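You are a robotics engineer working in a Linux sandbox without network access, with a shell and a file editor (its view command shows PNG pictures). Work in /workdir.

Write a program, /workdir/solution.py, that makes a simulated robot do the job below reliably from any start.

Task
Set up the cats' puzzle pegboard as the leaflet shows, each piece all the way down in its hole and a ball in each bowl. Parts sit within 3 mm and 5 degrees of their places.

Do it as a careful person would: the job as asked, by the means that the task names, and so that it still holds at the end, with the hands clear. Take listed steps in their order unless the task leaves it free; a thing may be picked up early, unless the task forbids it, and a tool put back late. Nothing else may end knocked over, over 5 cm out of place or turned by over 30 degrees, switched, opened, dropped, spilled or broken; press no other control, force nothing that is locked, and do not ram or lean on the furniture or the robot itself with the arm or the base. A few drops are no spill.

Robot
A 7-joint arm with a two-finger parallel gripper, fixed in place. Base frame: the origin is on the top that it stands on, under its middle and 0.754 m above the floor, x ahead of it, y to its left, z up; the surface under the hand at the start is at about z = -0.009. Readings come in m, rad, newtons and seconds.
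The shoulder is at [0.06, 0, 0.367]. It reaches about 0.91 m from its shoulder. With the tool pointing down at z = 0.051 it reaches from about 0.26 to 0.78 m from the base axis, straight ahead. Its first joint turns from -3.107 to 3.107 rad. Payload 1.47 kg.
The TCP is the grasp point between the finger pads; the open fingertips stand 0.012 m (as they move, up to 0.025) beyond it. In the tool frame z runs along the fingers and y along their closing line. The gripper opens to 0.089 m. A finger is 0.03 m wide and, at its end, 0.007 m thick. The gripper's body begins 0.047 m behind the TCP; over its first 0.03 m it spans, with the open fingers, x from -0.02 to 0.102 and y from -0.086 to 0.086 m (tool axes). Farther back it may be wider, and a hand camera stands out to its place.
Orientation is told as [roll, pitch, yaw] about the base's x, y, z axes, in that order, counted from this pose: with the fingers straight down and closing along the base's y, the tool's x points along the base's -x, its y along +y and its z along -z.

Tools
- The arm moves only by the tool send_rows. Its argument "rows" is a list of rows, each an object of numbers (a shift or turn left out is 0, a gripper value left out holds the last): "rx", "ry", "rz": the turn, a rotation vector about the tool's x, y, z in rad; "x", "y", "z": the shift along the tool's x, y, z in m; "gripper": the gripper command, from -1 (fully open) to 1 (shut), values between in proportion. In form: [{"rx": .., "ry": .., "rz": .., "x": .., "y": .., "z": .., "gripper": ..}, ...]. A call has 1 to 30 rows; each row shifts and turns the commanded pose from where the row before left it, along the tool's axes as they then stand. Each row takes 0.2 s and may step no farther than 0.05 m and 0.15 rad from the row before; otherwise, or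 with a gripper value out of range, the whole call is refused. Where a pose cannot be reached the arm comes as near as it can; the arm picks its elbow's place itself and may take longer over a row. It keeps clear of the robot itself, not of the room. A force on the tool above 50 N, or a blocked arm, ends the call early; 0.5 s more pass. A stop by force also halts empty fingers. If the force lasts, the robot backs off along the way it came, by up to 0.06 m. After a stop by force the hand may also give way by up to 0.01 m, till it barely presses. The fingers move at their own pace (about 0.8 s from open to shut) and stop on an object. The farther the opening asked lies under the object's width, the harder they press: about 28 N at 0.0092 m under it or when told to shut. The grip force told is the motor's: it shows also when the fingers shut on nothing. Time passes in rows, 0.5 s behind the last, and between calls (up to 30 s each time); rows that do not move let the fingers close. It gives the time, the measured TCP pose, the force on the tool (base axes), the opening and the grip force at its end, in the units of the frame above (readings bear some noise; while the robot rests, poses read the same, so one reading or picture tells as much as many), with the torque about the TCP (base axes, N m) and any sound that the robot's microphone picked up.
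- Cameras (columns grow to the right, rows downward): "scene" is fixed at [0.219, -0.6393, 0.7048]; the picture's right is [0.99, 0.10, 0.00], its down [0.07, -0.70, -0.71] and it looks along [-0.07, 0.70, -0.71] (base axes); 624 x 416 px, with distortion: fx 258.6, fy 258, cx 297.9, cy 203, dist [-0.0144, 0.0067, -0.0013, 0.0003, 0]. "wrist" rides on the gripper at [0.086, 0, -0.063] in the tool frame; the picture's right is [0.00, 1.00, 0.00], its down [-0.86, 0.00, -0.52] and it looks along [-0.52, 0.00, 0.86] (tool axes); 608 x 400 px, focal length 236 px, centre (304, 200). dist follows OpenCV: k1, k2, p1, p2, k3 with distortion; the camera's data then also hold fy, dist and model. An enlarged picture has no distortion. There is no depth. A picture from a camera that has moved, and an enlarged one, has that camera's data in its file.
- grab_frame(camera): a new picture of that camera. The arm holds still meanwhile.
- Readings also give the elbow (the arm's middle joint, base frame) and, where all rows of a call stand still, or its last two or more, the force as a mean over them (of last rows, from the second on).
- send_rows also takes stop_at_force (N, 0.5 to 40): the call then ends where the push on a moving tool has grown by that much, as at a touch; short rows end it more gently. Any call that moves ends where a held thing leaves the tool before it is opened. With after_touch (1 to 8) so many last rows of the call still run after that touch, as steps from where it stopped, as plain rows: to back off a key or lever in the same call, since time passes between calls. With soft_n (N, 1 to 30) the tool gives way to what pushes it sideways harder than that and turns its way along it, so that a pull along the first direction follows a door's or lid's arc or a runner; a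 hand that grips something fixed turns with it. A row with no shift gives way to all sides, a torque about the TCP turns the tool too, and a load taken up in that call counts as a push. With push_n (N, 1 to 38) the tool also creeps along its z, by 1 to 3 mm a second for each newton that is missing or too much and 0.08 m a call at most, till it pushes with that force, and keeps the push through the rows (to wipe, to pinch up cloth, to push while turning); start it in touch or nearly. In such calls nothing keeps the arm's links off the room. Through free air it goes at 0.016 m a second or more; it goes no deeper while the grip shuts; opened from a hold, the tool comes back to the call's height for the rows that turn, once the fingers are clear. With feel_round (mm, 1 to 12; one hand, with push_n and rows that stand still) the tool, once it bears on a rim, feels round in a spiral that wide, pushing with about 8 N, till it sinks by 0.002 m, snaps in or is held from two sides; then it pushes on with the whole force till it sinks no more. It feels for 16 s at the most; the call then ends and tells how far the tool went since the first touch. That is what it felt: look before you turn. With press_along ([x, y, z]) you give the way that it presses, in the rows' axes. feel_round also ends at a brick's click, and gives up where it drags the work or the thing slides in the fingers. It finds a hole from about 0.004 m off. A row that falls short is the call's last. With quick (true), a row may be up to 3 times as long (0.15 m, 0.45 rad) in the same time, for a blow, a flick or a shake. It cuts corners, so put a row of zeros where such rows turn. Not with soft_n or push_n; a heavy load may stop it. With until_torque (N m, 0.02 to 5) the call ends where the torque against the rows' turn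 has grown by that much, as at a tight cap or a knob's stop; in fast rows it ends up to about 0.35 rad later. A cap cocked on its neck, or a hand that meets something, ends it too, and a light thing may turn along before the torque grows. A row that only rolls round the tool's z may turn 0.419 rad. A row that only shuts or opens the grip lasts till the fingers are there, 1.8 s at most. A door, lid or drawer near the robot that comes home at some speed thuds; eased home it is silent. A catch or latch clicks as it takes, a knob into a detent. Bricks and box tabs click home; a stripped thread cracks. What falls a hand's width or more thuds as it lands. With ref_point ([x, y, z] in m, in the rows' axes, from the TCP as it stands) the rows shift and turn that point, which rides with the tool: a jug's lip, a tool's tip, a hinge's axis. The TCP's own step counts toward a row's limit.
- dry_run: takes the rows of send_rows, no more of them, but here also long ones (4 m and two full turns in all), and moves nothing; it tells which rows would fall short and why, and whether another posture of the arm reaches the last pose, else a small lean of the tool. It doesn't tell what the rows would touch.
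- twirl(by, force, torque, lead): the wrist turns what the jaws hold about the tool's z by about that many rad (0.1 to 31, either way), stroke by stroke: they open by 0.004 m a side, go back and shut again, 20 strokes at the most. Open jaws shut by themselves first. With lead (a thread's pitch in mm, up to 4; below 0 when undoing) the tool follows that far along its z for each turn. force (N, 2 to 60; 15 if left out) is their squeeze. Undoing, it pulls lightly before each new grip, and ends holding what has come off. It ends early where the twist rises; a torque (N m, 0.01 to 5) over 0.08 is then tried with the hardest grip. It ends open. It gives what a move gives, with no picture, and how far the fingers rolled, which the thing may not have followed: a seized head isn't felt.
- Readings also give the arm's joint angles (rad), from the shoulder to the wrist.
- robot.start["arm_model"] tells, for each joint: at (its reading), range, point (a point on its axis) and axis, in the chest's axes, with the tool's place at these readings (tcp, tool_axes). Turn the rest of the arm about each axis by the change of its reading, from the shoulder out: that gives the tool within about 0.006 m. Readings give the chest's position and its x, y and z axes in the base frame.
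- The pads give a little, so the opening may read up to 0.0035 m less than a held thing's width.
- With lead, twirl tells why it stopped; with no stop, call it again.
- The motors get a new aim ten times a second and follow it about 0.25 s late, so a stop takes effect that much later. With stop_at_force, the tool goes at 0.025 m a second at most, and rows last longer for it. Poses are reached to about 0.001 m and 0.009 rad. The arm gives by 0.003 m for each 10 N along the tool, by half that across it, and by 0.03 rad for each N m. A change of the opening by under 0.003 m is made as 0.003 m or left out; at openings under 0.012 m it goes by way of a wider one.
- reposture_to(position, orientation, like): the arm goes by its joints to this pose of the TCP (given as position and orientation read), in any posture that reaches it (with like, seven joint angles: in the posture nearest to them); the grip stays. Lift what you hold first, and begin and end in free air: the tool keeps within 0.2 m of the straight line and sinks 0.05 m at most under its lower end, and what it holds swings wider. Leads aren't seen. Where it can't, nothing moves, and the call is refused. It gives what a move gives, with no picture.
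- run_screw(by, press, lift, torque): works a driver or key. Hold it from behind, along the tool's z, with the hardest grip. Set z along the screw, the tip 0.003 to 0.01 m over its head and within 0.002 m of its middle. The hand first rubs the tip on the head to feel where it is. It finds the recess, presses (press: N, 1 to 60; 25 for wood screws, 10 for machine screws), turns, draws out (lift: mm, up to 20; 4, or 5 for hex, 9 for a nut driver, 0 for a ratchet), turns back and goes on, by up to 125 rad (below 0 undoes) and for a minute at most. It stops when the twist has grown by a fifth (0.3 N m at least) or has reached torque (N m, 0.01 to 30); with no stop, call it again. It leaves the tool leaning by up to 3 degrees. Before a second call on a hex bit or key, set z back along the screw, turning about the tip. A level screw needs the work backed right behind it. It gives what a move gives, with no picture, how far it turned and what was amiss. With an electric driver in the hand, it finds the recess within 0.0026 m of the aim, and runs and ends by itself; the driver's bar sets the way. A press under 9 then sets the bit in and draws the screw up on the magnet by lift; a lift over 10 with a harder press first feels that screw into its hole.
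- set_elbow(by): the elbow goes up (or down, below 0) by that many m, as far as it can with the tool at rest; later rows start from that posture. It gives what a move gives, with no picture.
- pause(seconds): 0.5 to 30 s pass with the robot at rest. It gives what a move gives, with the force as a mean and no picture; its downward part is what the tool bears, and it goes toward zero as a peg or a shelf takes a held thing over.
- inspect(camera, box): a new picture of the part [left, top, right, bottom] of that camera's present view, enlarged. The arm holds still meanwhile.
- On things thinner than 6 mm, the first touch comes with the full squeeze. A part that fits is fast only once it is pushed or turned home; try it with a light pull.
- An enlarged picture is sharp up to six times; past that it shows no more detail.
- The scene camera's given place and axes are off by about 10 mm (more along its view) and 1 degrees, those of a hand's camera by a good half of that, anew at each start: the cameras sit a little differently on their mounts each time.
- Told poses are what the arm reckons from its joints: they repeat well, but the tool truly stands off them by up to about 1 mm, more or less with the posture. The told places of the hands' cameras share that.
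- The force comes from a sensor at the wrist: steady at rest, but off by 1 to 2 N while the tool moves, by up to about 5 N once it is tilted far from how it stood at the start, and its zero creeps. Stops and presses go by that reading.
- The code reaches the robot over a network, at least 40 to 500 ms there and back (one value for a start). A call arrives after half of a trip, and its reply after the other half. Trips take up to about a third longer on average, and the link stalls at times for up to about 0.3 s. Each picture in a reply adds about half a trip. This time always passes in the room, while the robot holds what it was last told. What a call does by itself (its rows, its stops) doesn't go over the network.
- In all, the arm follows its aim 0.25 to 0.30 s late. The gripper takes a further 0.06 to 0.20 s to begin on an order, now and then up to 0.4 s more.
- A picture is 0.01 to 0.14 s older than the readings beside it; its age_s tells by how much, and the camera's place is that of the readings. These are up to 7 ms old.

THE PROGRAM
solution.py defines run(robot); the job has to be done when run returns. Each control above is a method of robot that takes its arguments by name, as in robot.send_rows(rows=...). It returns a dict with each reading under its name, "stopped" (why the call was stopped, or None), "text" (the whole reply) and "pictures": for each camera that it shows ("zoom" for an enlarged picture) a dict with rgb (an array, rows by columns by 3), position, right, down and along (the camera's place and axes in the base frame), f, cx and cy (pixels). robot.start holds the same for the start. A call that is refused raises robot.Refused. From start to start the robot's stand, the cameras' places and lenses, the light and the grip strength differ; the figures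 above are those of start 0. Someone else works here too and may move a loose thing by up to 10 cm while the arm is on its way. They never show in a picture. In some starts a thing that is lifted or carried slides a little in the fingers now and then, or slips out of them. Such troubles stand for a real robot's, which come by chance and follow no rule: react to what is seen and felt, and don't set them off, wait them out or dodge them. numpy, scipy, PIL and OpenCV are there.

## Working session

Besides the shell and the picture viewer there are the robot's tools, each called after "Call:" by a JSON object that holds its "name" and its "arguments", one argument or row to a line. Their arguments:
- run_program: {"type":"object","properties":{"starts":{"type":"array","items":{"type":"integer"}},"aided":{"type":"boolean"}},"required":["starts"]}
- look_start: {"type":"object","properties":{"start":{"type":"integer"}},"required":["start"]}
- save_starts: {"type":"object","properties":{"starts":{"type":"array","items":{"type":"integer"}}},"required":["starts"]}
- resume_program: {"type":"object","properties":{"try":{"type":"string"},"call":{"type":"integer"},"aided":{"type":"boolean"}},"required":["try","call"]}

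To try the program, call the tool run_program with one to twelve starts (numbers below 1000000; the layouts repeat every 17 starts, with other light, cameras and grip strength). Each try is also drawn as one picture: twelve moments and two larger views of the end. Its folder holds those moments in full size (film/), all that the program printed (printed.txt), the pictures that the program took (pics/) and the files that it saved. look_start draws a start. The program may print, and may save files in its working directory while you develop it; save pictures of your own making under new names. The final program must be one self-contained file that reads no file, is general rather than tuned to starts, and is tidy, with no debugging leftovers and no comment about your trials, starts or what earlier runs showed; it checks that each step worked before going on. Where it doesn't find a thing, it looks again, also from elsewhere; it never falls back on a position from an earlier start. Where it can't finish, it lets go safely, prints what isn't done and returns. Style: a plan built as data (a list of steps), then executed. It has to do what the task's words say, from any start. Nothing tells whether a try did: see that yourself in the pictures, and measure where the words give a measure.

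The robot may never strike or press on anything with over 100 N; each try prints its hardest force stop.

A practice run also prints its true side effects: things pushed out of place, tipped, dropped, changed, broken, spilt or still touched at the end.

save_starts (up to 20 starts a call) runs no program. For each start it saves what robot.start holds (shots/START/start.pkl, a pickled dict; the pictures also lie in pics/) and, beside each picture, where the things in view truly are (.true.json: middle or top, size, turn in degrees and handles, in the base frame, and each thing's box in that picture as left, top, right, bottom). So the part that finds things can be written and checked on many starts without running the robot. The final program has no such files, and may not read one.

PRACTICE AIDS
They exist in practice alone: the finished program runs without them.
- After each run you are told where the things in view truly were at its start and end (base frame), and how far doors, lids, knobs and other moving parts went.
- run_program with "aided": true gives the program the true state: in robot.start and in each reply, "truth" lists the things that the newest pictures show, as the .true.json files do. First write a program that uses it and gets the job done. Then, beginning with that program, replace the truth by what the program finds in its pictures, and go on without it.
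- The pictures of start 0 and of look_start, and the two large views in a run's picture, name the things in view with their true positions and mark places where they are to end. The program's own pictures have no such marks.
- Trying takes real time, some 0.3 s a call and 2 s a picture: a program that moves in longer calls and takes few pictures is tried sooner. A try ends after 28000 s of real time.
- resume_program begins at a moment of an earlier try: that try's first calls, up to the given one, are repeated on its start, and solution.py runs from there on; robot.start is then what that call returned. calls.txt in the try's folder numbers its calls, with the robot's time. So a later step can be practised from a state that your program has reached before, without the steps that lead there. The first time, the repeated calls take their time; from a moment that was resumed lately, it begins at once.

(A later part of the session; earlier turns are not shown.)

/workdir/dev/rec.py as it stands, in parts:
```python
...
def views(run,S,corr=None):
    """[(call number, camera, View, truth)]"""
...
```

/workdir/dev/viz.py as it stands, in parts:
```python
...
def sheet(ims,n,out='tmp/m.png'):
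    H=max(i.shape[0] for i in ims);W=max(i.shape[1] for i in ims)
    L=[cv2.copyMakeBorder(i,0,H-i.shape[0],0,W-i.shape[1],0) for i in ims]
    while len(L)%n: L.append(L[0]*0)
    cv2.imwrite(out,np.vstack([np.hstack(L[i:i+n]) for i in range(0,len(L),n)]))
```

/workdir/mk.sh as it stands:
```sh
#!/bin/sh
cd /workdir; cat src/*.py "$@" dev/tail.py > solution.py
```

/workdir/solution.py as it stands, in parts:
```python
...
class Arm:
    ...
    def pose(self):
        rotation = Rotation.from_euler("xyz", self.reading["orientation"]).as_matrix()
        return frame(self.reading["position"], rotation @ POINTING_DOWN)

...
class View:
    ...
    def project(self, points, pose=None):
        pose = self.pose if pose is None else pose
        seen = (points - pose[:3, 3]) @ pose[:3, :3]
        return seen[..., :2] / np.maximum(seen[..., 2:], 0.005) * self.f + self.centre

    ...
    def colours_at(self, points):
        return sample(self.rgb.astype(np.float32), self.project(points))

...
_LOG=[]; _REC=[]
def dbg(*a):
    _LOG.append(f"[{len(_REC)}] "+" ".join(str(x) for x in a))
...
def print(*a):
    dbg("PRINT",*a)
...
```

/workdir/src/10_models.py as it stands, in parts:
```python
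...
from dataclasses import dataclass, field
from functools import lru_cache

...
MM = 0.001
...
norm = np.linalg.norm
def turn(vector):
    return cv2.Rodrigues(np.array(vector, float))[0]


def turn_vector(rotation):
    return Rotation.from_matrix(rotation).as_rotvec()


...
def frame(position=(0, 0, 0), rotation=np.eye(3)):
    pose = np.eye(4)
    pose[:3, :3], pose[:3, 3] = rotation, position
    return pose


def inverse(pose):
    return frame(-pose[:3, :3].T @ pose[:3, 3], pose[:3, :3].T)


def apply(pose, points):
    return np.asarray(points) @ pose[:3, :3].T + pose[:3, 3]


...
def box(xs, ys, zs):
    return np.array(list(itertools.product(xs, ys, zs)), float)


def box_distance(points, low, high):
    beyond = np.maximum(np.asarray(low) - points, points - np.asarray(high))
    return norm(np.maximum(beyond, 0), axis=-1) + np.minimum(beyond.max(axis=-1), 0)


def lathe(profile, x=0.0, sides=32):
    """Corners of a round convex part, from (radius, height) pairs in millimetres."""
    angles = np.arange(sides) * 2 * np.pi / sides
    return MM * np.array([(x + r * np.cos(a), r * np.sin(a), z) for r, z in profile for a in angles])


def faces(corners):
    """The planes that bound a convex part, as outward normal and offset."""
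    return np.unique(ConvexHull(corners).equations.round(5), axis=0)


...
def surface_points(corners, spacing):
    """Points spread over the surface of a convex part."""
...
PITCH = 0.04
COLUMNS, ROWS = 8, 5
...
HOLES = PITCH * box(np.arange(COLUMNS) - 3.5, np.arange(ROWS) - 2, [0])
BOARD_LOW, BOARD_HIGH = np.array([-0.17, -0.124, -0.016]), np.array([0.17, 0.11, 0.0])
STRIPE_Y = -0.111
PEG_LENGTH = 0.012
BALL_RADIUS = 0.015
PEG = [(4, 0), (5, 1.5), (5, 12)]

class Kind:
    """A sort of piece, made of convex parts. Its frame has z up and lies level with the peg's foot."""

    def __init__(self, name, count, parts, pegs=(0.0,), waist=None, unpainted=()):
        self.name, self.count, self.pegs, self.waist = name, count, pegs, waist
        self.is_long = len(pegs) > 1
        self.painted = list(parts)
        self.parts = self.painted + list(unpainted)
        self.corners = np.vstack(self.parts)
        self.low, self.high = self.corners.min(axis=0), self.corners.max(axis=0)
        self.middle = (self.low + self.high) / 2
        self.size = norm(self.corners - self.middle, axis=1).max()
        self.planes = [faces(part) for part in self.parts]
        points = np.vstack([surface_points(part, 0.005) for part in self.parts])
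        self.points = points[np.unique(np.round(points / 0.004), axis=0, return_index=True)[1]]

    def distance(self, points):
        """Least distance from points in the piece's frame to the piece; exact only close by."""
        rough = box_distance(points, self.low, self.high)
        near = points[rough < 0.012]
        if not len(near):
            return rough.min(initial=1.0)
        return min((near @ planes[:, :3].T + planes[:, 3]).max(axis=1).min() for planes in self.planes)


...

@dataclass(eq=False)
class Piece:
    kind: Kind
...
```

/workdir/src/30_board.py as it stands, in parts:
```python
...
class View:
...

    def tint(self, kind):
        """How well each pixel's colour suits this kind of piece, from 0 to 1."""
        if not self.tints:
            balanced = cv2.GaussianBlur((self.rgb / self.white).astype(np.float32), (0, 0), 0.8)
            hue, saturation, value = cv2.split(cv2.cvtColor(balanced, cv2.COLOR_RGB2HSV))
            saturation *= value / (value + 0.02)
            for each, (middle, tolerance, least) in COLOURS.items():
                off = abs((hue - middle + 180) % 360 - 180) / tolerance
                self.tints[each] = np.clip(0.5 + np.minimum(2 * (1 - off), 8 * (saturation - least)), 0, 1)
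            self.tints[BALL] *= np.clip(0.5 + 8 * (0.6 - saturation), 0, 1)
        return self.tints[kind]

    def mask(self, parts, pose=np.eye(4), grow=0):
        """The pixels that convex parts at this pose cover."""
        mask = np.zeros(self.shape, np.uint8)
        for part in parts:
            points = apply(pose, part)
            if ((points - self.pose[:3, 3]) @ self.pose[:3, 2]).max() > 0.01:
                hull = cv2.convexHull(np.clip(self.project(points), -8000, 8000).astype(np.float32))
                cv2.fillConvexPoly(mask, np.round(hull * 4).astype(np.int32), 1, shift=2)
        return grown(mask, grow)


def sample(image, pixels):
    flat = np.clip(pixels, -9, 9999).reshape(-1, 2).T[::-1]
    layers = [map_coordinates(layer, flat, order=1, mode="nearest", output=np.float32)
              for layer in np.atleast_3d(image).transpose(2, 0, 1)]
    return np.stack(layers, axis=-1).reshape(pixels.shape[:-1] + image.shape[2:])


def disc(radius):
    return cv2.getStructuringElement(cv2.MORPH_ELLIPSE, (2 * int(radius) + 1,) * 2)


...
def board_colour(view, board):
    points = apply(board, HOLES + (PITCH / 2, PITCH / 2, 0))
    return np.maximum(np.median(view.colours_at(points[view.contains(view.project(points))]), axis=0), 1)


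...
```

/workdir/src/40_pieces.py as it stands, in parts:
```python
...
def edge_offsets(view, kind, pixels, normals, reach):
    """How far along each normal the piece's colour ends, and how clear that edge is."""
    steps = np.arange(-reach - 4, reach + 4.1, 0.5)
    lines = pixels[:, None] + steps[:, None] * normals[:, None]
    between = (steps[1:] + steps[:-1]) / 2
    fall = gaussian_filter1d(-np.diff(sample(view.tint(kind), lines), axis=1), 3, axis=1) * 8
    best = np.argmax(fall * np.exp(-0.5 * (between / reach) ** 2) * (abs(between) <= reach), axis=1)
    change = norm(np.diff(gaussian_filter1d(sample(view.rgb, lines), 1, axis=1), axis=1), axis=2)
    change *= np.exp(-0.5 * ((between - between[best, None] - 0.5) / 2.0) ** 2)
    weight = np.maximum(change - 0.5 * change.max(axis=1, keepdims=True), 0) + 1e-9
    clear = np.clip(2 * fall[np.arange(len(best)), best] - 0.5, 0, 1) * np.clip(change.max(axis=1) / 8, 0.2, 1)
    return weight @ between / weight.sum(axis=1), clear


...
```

View /workdir/tmp/m.png

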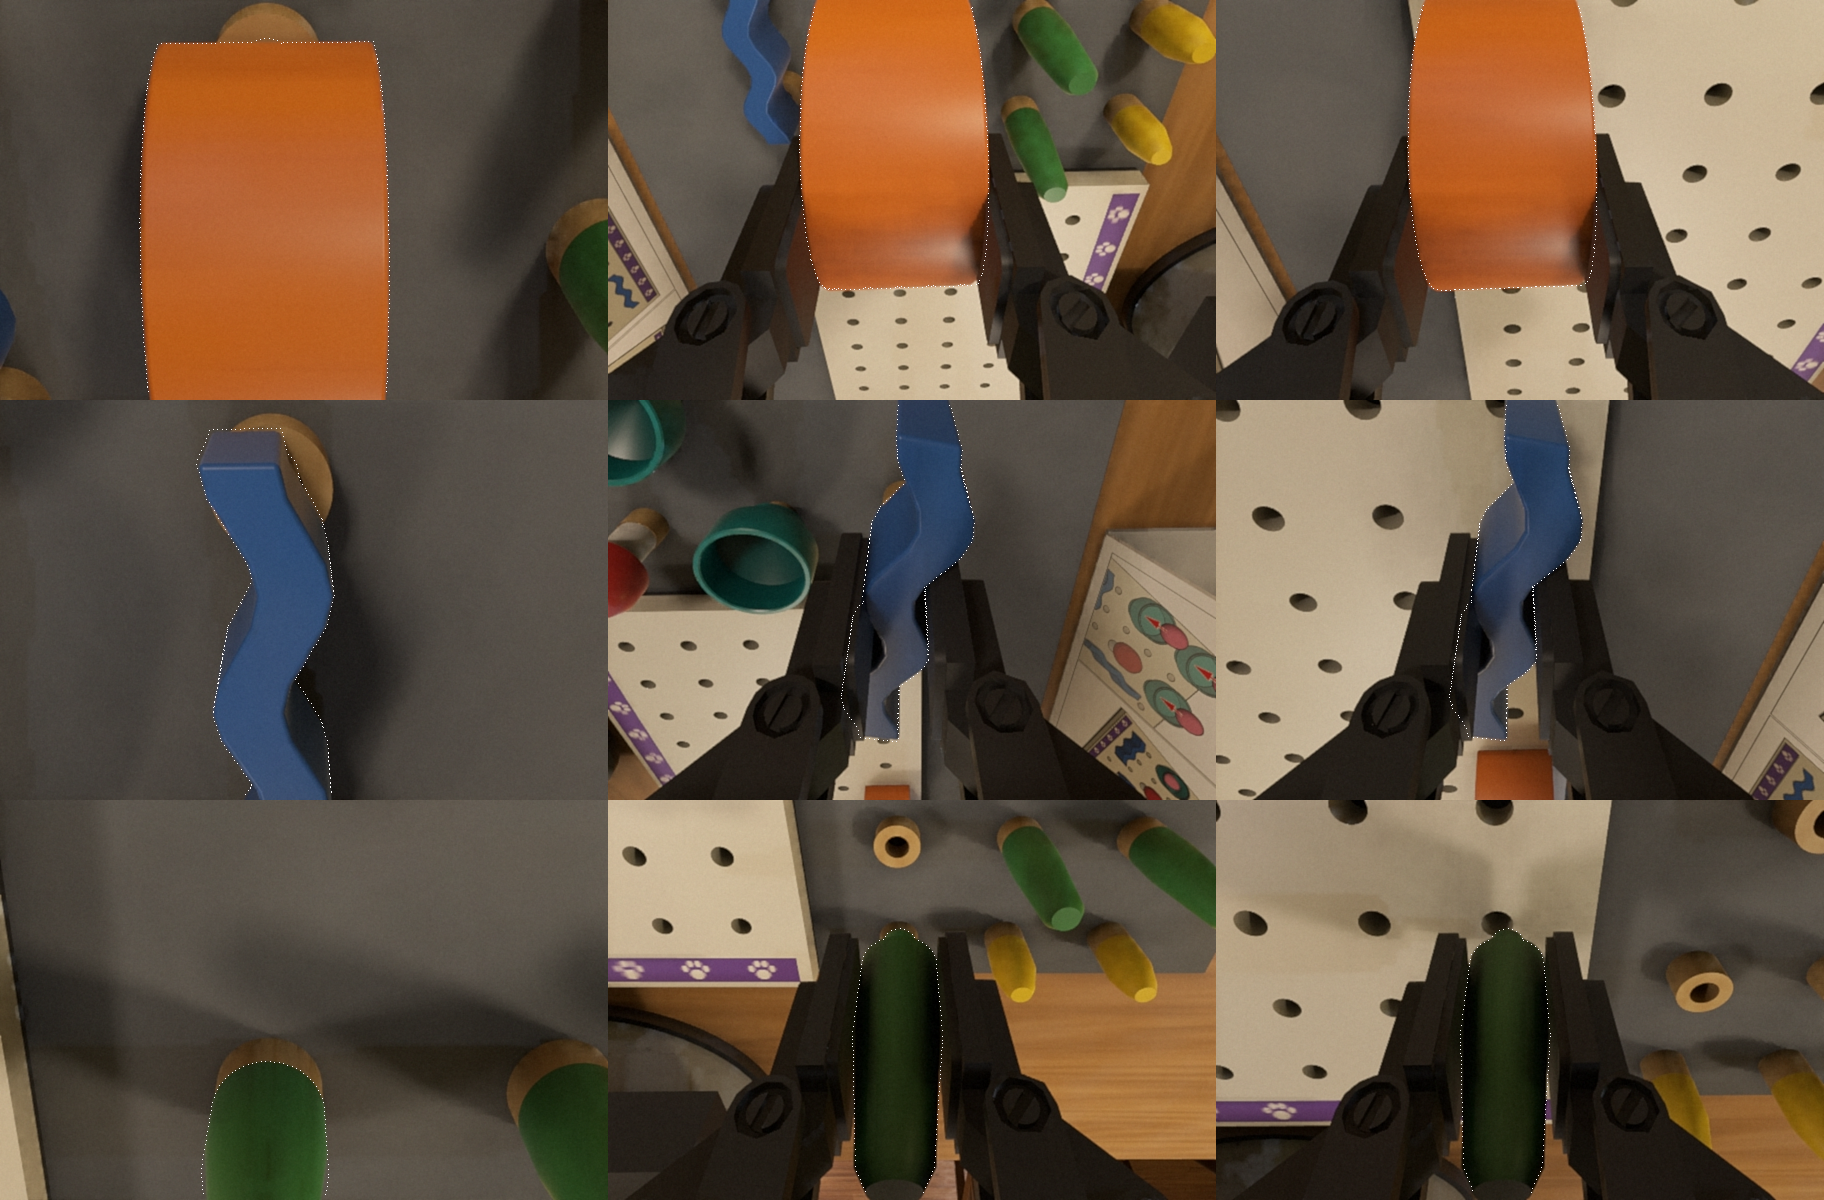

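View /workdir/tmp/m2.png

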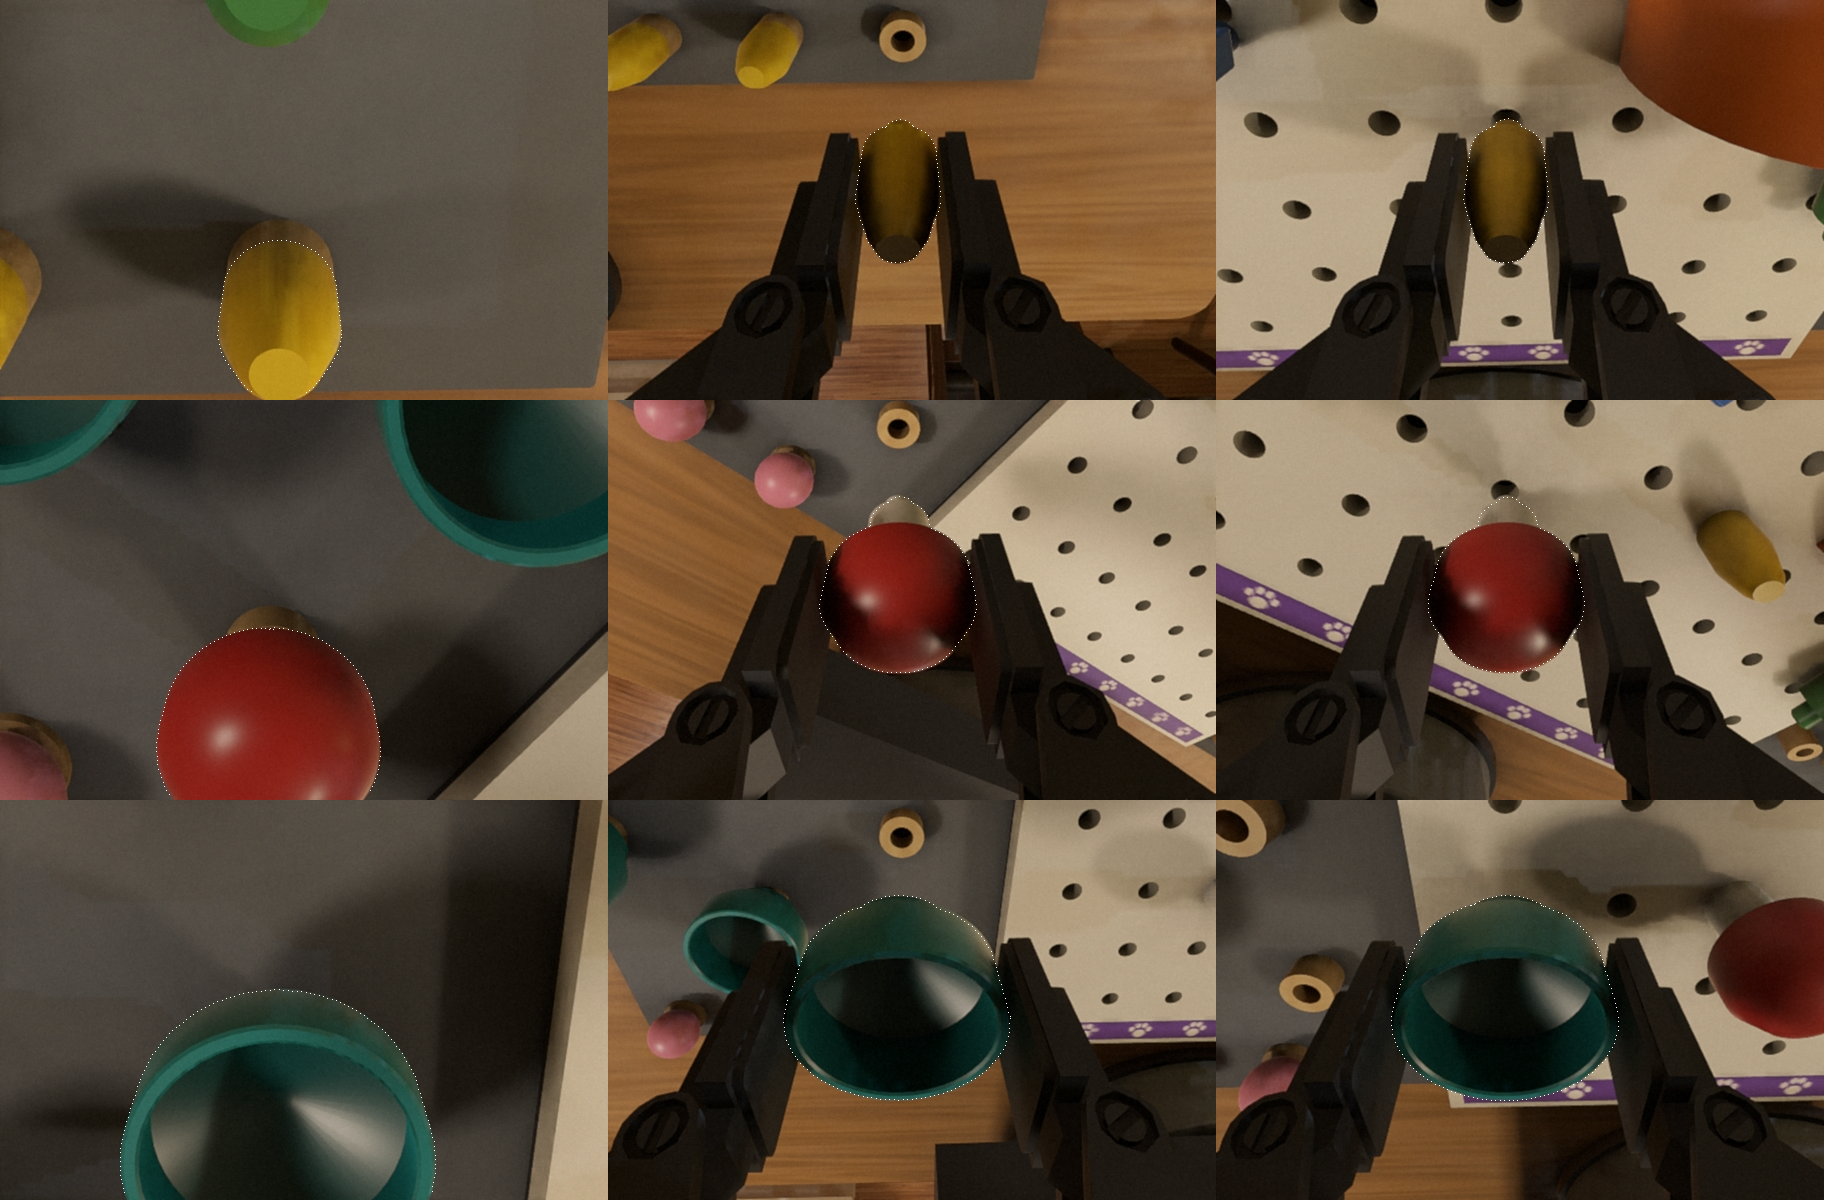

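```bash
cd /workdir && python - <<'E'
p='src/30_board.py'; s=open(p).read()
a=s.index("    def tint(self, kind):"); b=s.index("    def mask(self, parts")
s=s[:a]+'''    @cached_property
    def hue_and_saturation(self):
        balanced = cv2.GaussianBlur((self.rgb / self.white).astype(np.float32), (0, 0), 0.8)
        hue, saturation, value = cv2.split(cv2.cvtColor(balanced, cv2.COLOR_RGB2HSV))
        return hue, saturation * value / (value + 0.02)

    def tint(self, colour):
        """How well each pixel suits a colour, from 0 to 1."""
        if colour not in self.tints:
            hue, saturation = self.hue_and_saturation
            in_hue = 1 - abs((hue - colour.hue + 180) % 360 - 180) / colour.tolerance
            in_saturation = np.minimum(saturation - colour.palest, colour.deepest - saturation)
            self.tints[colour] = np.clip(0.5 + np.minimum(2 * in_hue, 8 * in_saturation), 0, 1)
        return self.tints[colour]

'''+s[b:]
open(p,'w').write(s)
p='src/40_pieces.py'; s=open(p).read()
s=s.replace("view.tint(kind)","view.tint(kind.colour)")
open(p,'w').write(s)
p='src/10_models.py'; s=open(p).read()
s=s.replace("from functools import lru_cache","from functools import cached_property, lru_cache")
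a=s.index("class Kind:"); b=s.index("@dataclass(eq=False)\nclass Piece")
s=s[:a]+'''@dataclass(frozen=True)
class Colour:
    """A range of hue (degrees) and saturation, in a picture that is balanced on the cream board."""
    hue: float
    tolerance: float
    palest: float
    deepest: float = 1.1


CREAM = np.array([1.0, 0.97, 0.895])
ORANGE, BLUE, GREEN, YELLOW = Colour(23, 10, 0.64), Colour(220, 20, 0.3), Colour(108, 32, 0.24), Colour(47, 9, 0.56)
RED, TEAL, PINK, PURPLE = Colour(2, 10, 0.53), Colour(172, 28, 0.25), Colour(346, 18, 0.2, 0.6), Colour(275, 25, 0.25)


class Kind:
    """A sort of piece, made of convex parts. Its frame has z up and lies level with the peg's foot.

    The waist is the straight band that the fingers take: its width, lowest and highest level.
    """

    def __init__(self, name, colour, painted, pegs=(0.0,), waist=None, unpainted=()):
        self.name, self.colour, self.pegs, self.waist = name, colour, pegs, waist
        self.is_long = len(pegs) > 1
        self.painted = list(painted)
        self.parts = self.painted + list(unpainted)
        self.corners = np.vstack(self.parts)
        self.low, self.high = self.corners.min(axis=0), self.corners.max(axis=0)
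        self.middle = (self.low + self.high) / 2
        self.size = norm(self.corners - self.middle, axis=1).max()
        self.planes = [faces(part) for part in self.parts]

    @cached_property
    def points(self):
        points = np.vstack([surface_points(part, 0.005) for part in self.parts])
        return points[np.unique(np.round(points / 0.004), axis=0, return_index=True)[1]]

    def distance(self, points):
        """Least distance from points in the piece's frame to the piece; exact only close by."""
        rough = box_distance(points, self.low, self.high)
        near = points[rough < 0.012]
        if not len(near):
            return rough.min(initial=1.0)
        return min((near @ planes[:, :3].T + planes[:, 3]).max(axis=1).min() for planes in self.planes)


def chained(sections):
    """Convex parts between successive cross-sections (in millimetres), standing on two pegs."""
    return [MM * np.vstack(pair) for pair in zip(sections, sections[1:])] + [lathe(PEG, x, 16) for x in (-40, 40)]


def rib_wave(x):
    return 0.004 * np.sin(2 * np.pi * x / PITCH)


TUNNEL = Kind("arched tunnel", ORANGE, chained([
    [(a * np.cos(t), y, 12 + b * np.sin(t)) for a, b in ((46, 48), (34, 43)) for y in (-20, 20)]
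    for t in np.linspace(0, np.pi, 17)]), pegs=(-PITCH, PITCH))
RIB = Kind("wavy rib", BLUE, chained([
    box([x], rib_wave(x * MM) / MM + np.array([-6, 6]), (12, 40))
    for x in range(-50, 51, 5)]), pegs=(-PITCH, PITCH))
TALL_CONE = Kind("tall cone", GREEN, [lathe([(11, 12), (11, 36), (7.3, 64), (5, 68)]), lathe(PEG)],
                 waist=(0.022, 0.012, 0.036))
SHORT_CONE = Kind("short cone", YELLOW, [lathe([(11, 12), (11, 30), (7.5, 40), (5, 44)]), lathe(PEG)],
                  waist=(0.022, 0.012, 0.030))
TOADSTOOL = Kind("toadstool peg", RED, [lathe([(20, 38), (20, 49), (15, 56), (6, 60)])],
                 waist=(0.040, 0.038, 0.049), unpainted=[lathe([(10, 12), (10, 38)]), lathe(PEG)])
BOWL = Kind("paw bowl", TEAL, [lathe([(18, 15.5), (27, 29.5), (27, 46)]), lathe([(18, 12), (18, 15.5)]), lathe(PEG)],
            waist=(0.054, 0.030, 0.046))
BALL = Kind("rattle ball", PINK, [lathe([(15 * np.sin(t), 15 * np.cos(t)) for t in np.linspace(0.1, np.pi - 0.1, 15)])],
            pegs=())
KINDS = (TUNNEL, RIB, TALL_CONE, SHORT_CONE, TOADSTOOL, BOWL, BALL)
COLLAR = Kind("collar", None, [lathe([(11, 0), (11, 12)], sides=16)])
BOARD = Kind("pegboard", None, [box(*zip(BOARD_LOW, BOARD_HIGH))])


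'''+s[b:]
open(p,'w').write(s)
E
cat > src/45_leaflet.py <<'E'
# ---------------------------------------------------------------- the leaflet

BOARD_CORNERS = box(*zip(BOARD_LOW[:2], BOARD_HIGH[:2]), [0])[[0, 2, 3, 1]]


def drawn_at(corners, points):
    """Where points of the board lie in a drawing of it that has these corners."""
    mapping = cv2.getPerspectiveTransform(np.float32(BOARD_CORNERS[:, :2]), np.float32(corners))
    flat = cv2.perspectiveTransform(np.reshape(points[..., :2], (1, -1, 2)), mapping)
    return flat.reshape(points.shape[:-1] + (2,))


def four_corners(contour):
    """The corners of a four-sided contour, from straight lines along its sides; None for other shapes."""
    hull = cv2.convexHull(contour, clockwise=True)
    rough = cv2.approxPolyDP(hull, 0.04 * cv2.arcLength(hull, True), True)[:, 0].astype(float)
    if len(rough) != 4 or cv2.contourArea(contour) < 0.85 * cv2.contourArea(hull):
        return None
    points, lines = contour[:, 0].astype(np.float32), []
    for a, b in zip(rough, np.roll(rough, -1, axis=0)):
        place = ((points - a) @ (1, 1j)) / ((b - a) @ (1, 1j))
        side = points[(abs(place.imag) < 0.07) & (abs(place.real - 0.5) < 0.42)]
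        if len(side) < 5:
            return None
        dx, dy, x, y = cv2.fitLine(side, cv2.DIST_L1, 0, 0.01, 0.01).ravel()
        lines.append((dy, -dx, dx * y - dy * x))
    corners = np.cross(np.roll(lines, 1, axis=0), lines)
    return corners[:, :2] / corners[:, 2:] if abs(corners[:, 2]).min() > 0.2 else None


def board_drawings(view):
    """Corners of the tinted four-sided drawings that have a paw stripe, starting at the stripe's left end."""
    stripe = box(np.linspace(-0.16, 0.16, 60), STRIPE_Y + np.array([-0.005, 0, 0.005]), [0])
    for palest in (0.18, 0.15, 0.21, 0.12, 0.24, 0.09, 0.27):
        tinted = cv2.morphologyEx(np.uint8(view.hue_and_saturation[1] > palest), cv2.MORPH_OPEN, disc(1))
        for contour in cv2.findContours(tinted, cv2.RETR_LIST, cv2.CHAIN_APPROX_NONE)[0]:
            corners = four_corners(contour) if cv2.contourArea(contour) > 400 else None
            for k in range(0 if corners is None else 4):
                if sample(view.tint(PURPLE), drawn_at(np.roll(corners, k, axis=0), stripe)).mean() > 0.4:
                    yield np.roll(corners, k, axis=0)


E
./mk.sh dev/e5.py
cat > tmp/t7.py <<'E'
import sys,time; sys.path[:0]=['.','dev']
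import solution as S, rec, viz, numpy as np, cv2
np.set_printoptions(suppress=True,linewidth=200,precision=1)
ims=[]
for s in (0,2,4,7,16):
    V,board,start=rec.views(f'runs/008_start{s}',S)
    white=S.board_colour(V[0][2],board)/S.CREAM
    for i in (0,7,8):
        v=V[i][2]; v.white=white
        im=v.rgb[...,::-1].copy()
        L=list(S.board_drawings(v)); print(s,i,len(L))
        for c in L: cv2.polylines(im,[np.int32(c*16)],True,(0,0,255),1,shift=4); cv2.circle(im,tuple(np.int32(c[0])),3,(255,0,0))
        if i==8 and L:
            for u in S.drawn_at(L[0],S.HOLES): cv2.circle(im,tuple(np.int32(u.round())),1,(255,255,255))
        ims.append(im)
viz.sheet([cv2.resize(i,None,fx=.8,fy=.8,interpolation=cv2.INTER_AREA) for i in ims],3)
E
python tmp/t7.py
```

```text
0 0 0
0 7 0
0 8 3
2 0 0
2 7 0
2 8 2
4 0 0
4 7 0
4 8 2
7 0 0
7 7 0
7 8 3
16 0 0
16 7 0
16 8 2
```

View /workdir/tmp/m.png

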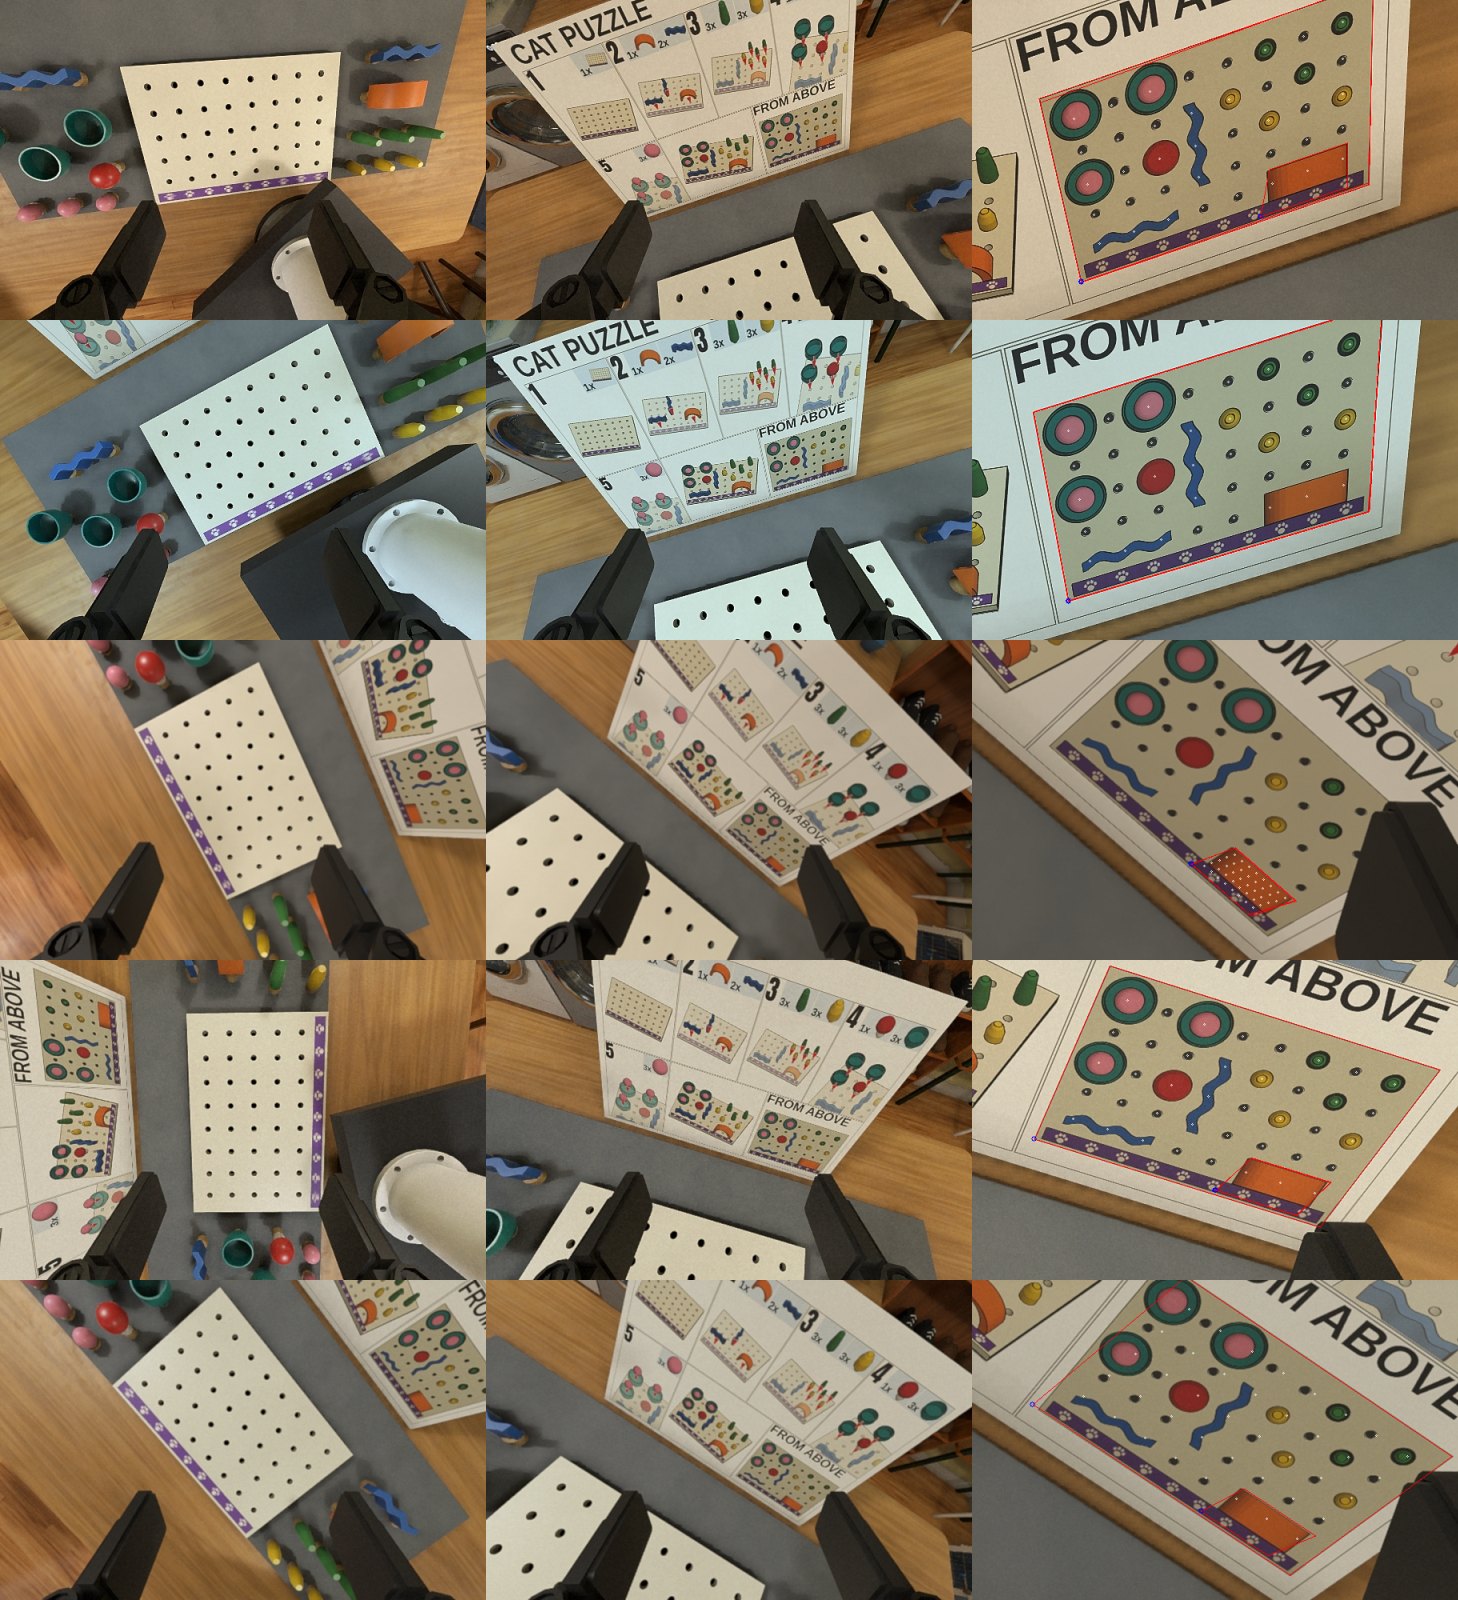

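```bash
cd /workdir && cat >> src/45_leaflet.py <<'E'
def likely_drawings(view):
    """Pixels around which colours from the whole kit crowd together, as they do in print."""
    shares = [cv2.GaussianBlur(view.tint(colour), (0, 0), 16) for colour in (ORANGE, BLUE, TEAL, RED, PURPLE)]
    crowding = np.prod(np.minimum(shares, 0.04) / 0.04, axis=0)
    for _ in range(3):
        _, most, _, pixel = cv2.minMaxLoc(crowding)
        if most > 1e-5:
            yield np.array(pixel, float)
        cv2.circle(crowding, pixel, 50, 0, -1)


@dataclass(eq=False)
class Place:
    """Where a piece belongs, in the board's frame."""
    kind: Kind
    pose: np.ndarray

    def __str__(self):
        column, row = divmod(np.argmin(norm(HOLES - self.pose[:3, 3], axis=1)), ROWS)
        return f"{self.kind.name} at column {column + 1}, row {row + 1}"


def seats(kind):
    """All places that the board has for a kind of piece."""
    level = BALL_IN_BOWL - PEG_LENGTH if kind is BALL else -PEG_LENGTH
    poses = [frame(hole + level * Z, turn(yaw * Z)) for hole in HOLES for yaw in (0, np.pi / 2)[:1 + kind.is_long]]
    return [Place(kind, pose) for pose in poses
            if all(np.all(abs(apply(pose, x * X)[:2]) < HOLES[-1, :2] + MM) for x in kind.pegs)]


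def read_drawing(view, corners):
    """The places that a plan view shows; None unless every hole in it is either taken or plainly empty."""
    def ring(radius):
        return lathe([(radius / MM, 0)], sides=24)

    places = []
    for kind in KINDS:
        marks = np.vstack([ring(share * kind.high[0]) for share in ((0.7, 0.8) if kind is BOWL else (0.2, 0.5, 0.8))])
        if kind.is_long:
            marks = np.array([(x, rib_wave(x), 0) for x in np.linspace(-0.042, 0.042, 29)])
        shares = [(sample(view.tint(kind.colour), drawn_at(corners, apply(place.pose, marks))).mean(), place)
                  for place in seats(kind)]
        dbg(kind.name, np.sort([s for s, _ in shares])[::-1][:5].round(2))  #DBG
        least = max(0.25, 0.8 * max(share for share, _ in shares)) if kind.is_long else 0.4
        places += [place for share, place in shares if share > least]
    for hole in HOLES:
        middle, around = (np.median(sample(view.rgb, drawn_at(corners, hole + ring(r)))) for r in (0.002, 0.009))
        covers = [place for place in places if place.kind is not BALL
                  and np.all(abs(apply(inverse(place.pose), hole)[:2]) < place.kind.high[:2])]
        if len(covers) > 1 or not covers and middle > 0.7 * around:
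            return None
    return places


def drawing_pose(view, corners):
    """Where the leaflet's plan view is, from its printed size."""
    _, rotation, position = cv2.solvePnP(PRINT_SCALE * BOARD_CORNERS, np.array(corners, float), view.matrix, None,
                                         flags=cv2.SOLVEPNP_IPPE)
    return view.pose @ frame(position.ravel(), turn(rotation.ravel()))


E
sed -i 's/^BALL_RADIUS = 0.015/BALL_RADIUS, BALL_IN_BOWL = 0.015, 0.033/' src/10_models.py
./mk.sh dev/e5.py
cat > tmp/t7.py <<'E'
import sys,time; sys.path[:0]=['.','dev']
import solution as S, rec, viz, numpy as np, cv2
from scipy.optimize import least_squares
np.set_printoptions(suppress=True,linewidth=200,precision=4)
ims=[];obs=[];wide=[]
for s in (0,2,4,7,16):
    V,board,start=rec.views(f'runs/008_start{s}',S)
    white=S.board_colour(V[0][2],board)/S.CREAM
    for i in (0,7,9,11):
        v=V[i][2]; v.white=white
        print(s,i,[tuple(p.astype(int).tolist()) for p in S.likely_drawings(v)],end='')
    wide.append((V[7][2],board))
    v=V[8][2]; v.white=white; print()
    for c in S.board_drawings(v):
        P=S.read_drawing(v,c)
        if P: print(len(P),' '.join(l[4:] for l in S._LOG[-7:])); obs.append((v,board,c)); break
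print([str(p) for p in S.read_drawing(obs[0][0],obs[0][2])])
f=lambda x:np.concatenate([(v.project(S.apply(b@S.frame(x[:3],S.turn(x[3:6])),S.BOARD_CORNERS*x[6]))-c).ravel() for v,b,c in obs])
r=least_squares(f,[.125,.245,.035,.96,0,0,.37]); print(r.x,np.std(r.fun))
x=r.x; L=S.frame(x[:3],S.turn(x[3:6])); S.PRINT_SCALE=x[6]
for v,b,c in obs: e=S.inverse(L)@S.inverse(b)@S.drawing_pose(v,c); print(e[:3,3],S.turn_vector(e[:3,:3]))
g=np.stack(np.meshgrid(np.arange(-.4,.15,.001),np.arange(.3,-.12,-.001),[0]),-1)[:,:,0]
for v,b in wide[1:5:2]:
    im=np.uint8(v.colours_at(S.apply(b@L,g))[...,::-1]).copy()
    for k in range(0,550,50): im[:,k]=im[:,k]//2; im[k:k+1]//=2
    ims.append(im)
viz.sheet(ims,2)
E
python tmp/t7.py
```

```text
0 0 []0 7 [(392, 172)]0 9 []0 11 []
16 arched tunnel [0.96 0.5  0.24 0.23 0.06] wavy rib [1.   1.   0.62 0.62 0.62] tall cone [0.75 0.74 0.73 0.   0.  ] short cone [0.89 0.88 0.85 0.   0.  ] toadstool peg [0.99 0.   0.   0.   0.  ] paw bowl [0.95 0.92 0.8  0.31 0.3 ] rattle ball [0.96 0.95 0.91 0.01 0.  ]
2 0 []2 7 [(399, 178), (288, 203), (353, 198)]2 9 []2 11 []
16 arched tunnel [0.97 0.52 0.25 0.25 0.11] wavy rib [1.   1.   0.62 0.62 0.62] tall cone [0.68 0.67 0.67 0.   0.  ] short cone [0.97 0.95 0.95 0.   0.  ] toadstool peg [1. 0. 0. 0. 0.] paw bowl [1.   1.   1.   0.33 0.32] rattle ball [1. 1. 1. 0. 0.]
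4 0 [(491, 60), (514, 177)]4 7 []4 9 [(589, 325)]4 11 []
7 0 [(112, 229), (119, 103), (124, 153)]7 7 [(379, 232)]7 9 []7 11 [(29, 215), (0, 256)]
16 arched tunnel [0.97 0.52 0.25 0.24 0.09] wavy rib [1.   1.   0.62 0.62 0.6 ] tall cone [0.74 0.74 0.72 0.   0.  ] short cone [0.99 0.98 0.97 0.   0.  ] toadstool peg [1. 0. 0. 0. 0.] paw bowl [1.   1.   1.   0.33 0.33] rattle ball [1.   0.99 0.98 0.   0.  ]
16 0 [(510, 110), (481, 69)]16 7 []16 9 []16 11 []
['arched tunnel at column 7, row 1', 'wavy rib at column 2, row 1', 'wavy rib at column 4, row 3', 'tall cone at column 6, row 5', 'tall cone at column 7, row 4', 'tall cone at column 8, row 5', 'short cone at column 5, row 4', 'short cone at column 6, row 3', 'short cone at column 8, row 3', 'toadstool peg at column 3, row 3', 'paw bowl at column 1, row 3', 'paw bowl at column 1, row 5', 'paw bowl at column 3, row 5', 'rattle ball at column 1, row 3', 'rattle ball at column 1, row 5', 'rattle ball at column 3, row 5']
[ 0.1472  0.2797 -0.0072  1.0675 -0.0198  0.0034  0.4659] 1.470548133979259
[0.0001 0.0007 0.0003] [0.0189 0.0018 0.0072]
[ 0.0002 -0.0004 -0.0007] [-0.0019 -0.0028 -0.0026]
[-0.0007  0.0003  0.0013] [-0.0028 -0.0003 -0.0024]
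```

View /workdir/tmp/m.png

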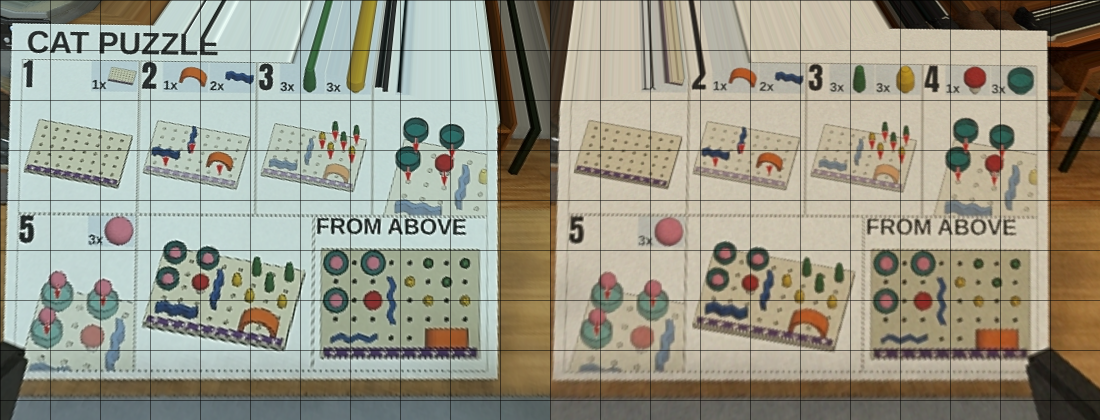

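```bash
cd /workdir && python - <<'E'
p='src/45_leaflet.py'; s=open(p).read()
s=s.replace('''for colour in (ORANGE, BLUE, TEAL, RED, PURPLE)]
    crowding = np.prod(np.minimum(shares, 0.04) / 0.04, axis=0)''','''for colour in (ORANGE, BLUE, TEAL, RED)]
    crowding = np.prod(np.minimum(shares, 0.04) / 0.04, axis=0)''').replace("(0, 0), 16)","(0, 0), 20)")
open(p,'w').write(s)
E
./mk.sh dev/e5.py
cat >> tmp/t7.py <<'E'
eye=S.apply(S.inverse(obs[1][1]),obs[1][0].pose[:3,3])
g=np.stack(np.meshgrid(np.arange(-.25,.07,.002),np.arange(.04,-.06,-.002),[0]),-1)[:,:,0]
P=S.apply(L,g); ref=wide[1][0].colours_at(S.apply(wide[1][1],P)).mean(-1)
for s in (4,7,16):
    V,board,start=rec.views(f'runs/008_start{s}',S)
    c,k=max((np.corrcoef(ref.ravel(),V[0][2].colours_at(S.apply(board,eye+k*(P-eye))).mean(-1).ravel())[0,1],k) for k in np.arange(.7,1,.002))
    print(c,k,k*x[6],eye+k*(x[:3]-eye))
E
python tmp/t7.py | cut -c1-250 | grep -v arched
```

```text
0 0 []0 7 [(390, 166), (279, 198), (236, 137)]0 9 []0 11 []
2 0 []2 7 [(397, 173), (284, 200), (351, 193)]2 9 []2 11 []
4 0 [(502, 57), (531, 180), (505, 137)]4 7 [(268, 164), (505, 23)]4 9 [(607, 327), (578, 286)]4 11 []
7 0 [(103, 100), (102, 228), (118, 148)]7 7 [(272, 187), (381, 227), (274, 110)]7 9 []7 11 [(0, 242), (29, 201)]
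16 0 [(533, 109), (496, 75), (485, 124)]16 7 [(274, 175)]16 9 []16 11 []
[ 0.1472  0.2797 -0.0072  1.0675 -0.0198  0.0034  0.4659] 1.470548133979259
[0.0001 0.0007 0.0003] [0.0189 0.0018 0.0072]
[ 0.0002 -0.0004 -0.0007] [-0.0019 -0.0028 -0.0026]
[-0.0007  0.0003  0.0013] [-0.0028 -0.0003 -0.0024]
0.9193099600731865 0.8560000000000001 0.3988257035991038 [0.1261 0.2543 0.039 ]
0.9372854806749316 0.8560000000000001 0.3988257035991038 [0.1261 0.2543 0.039 ]
0.7474510165462642 0.8560000000000001 0.3988257035991038 [0.1261 0.2543 0.039 ]
```

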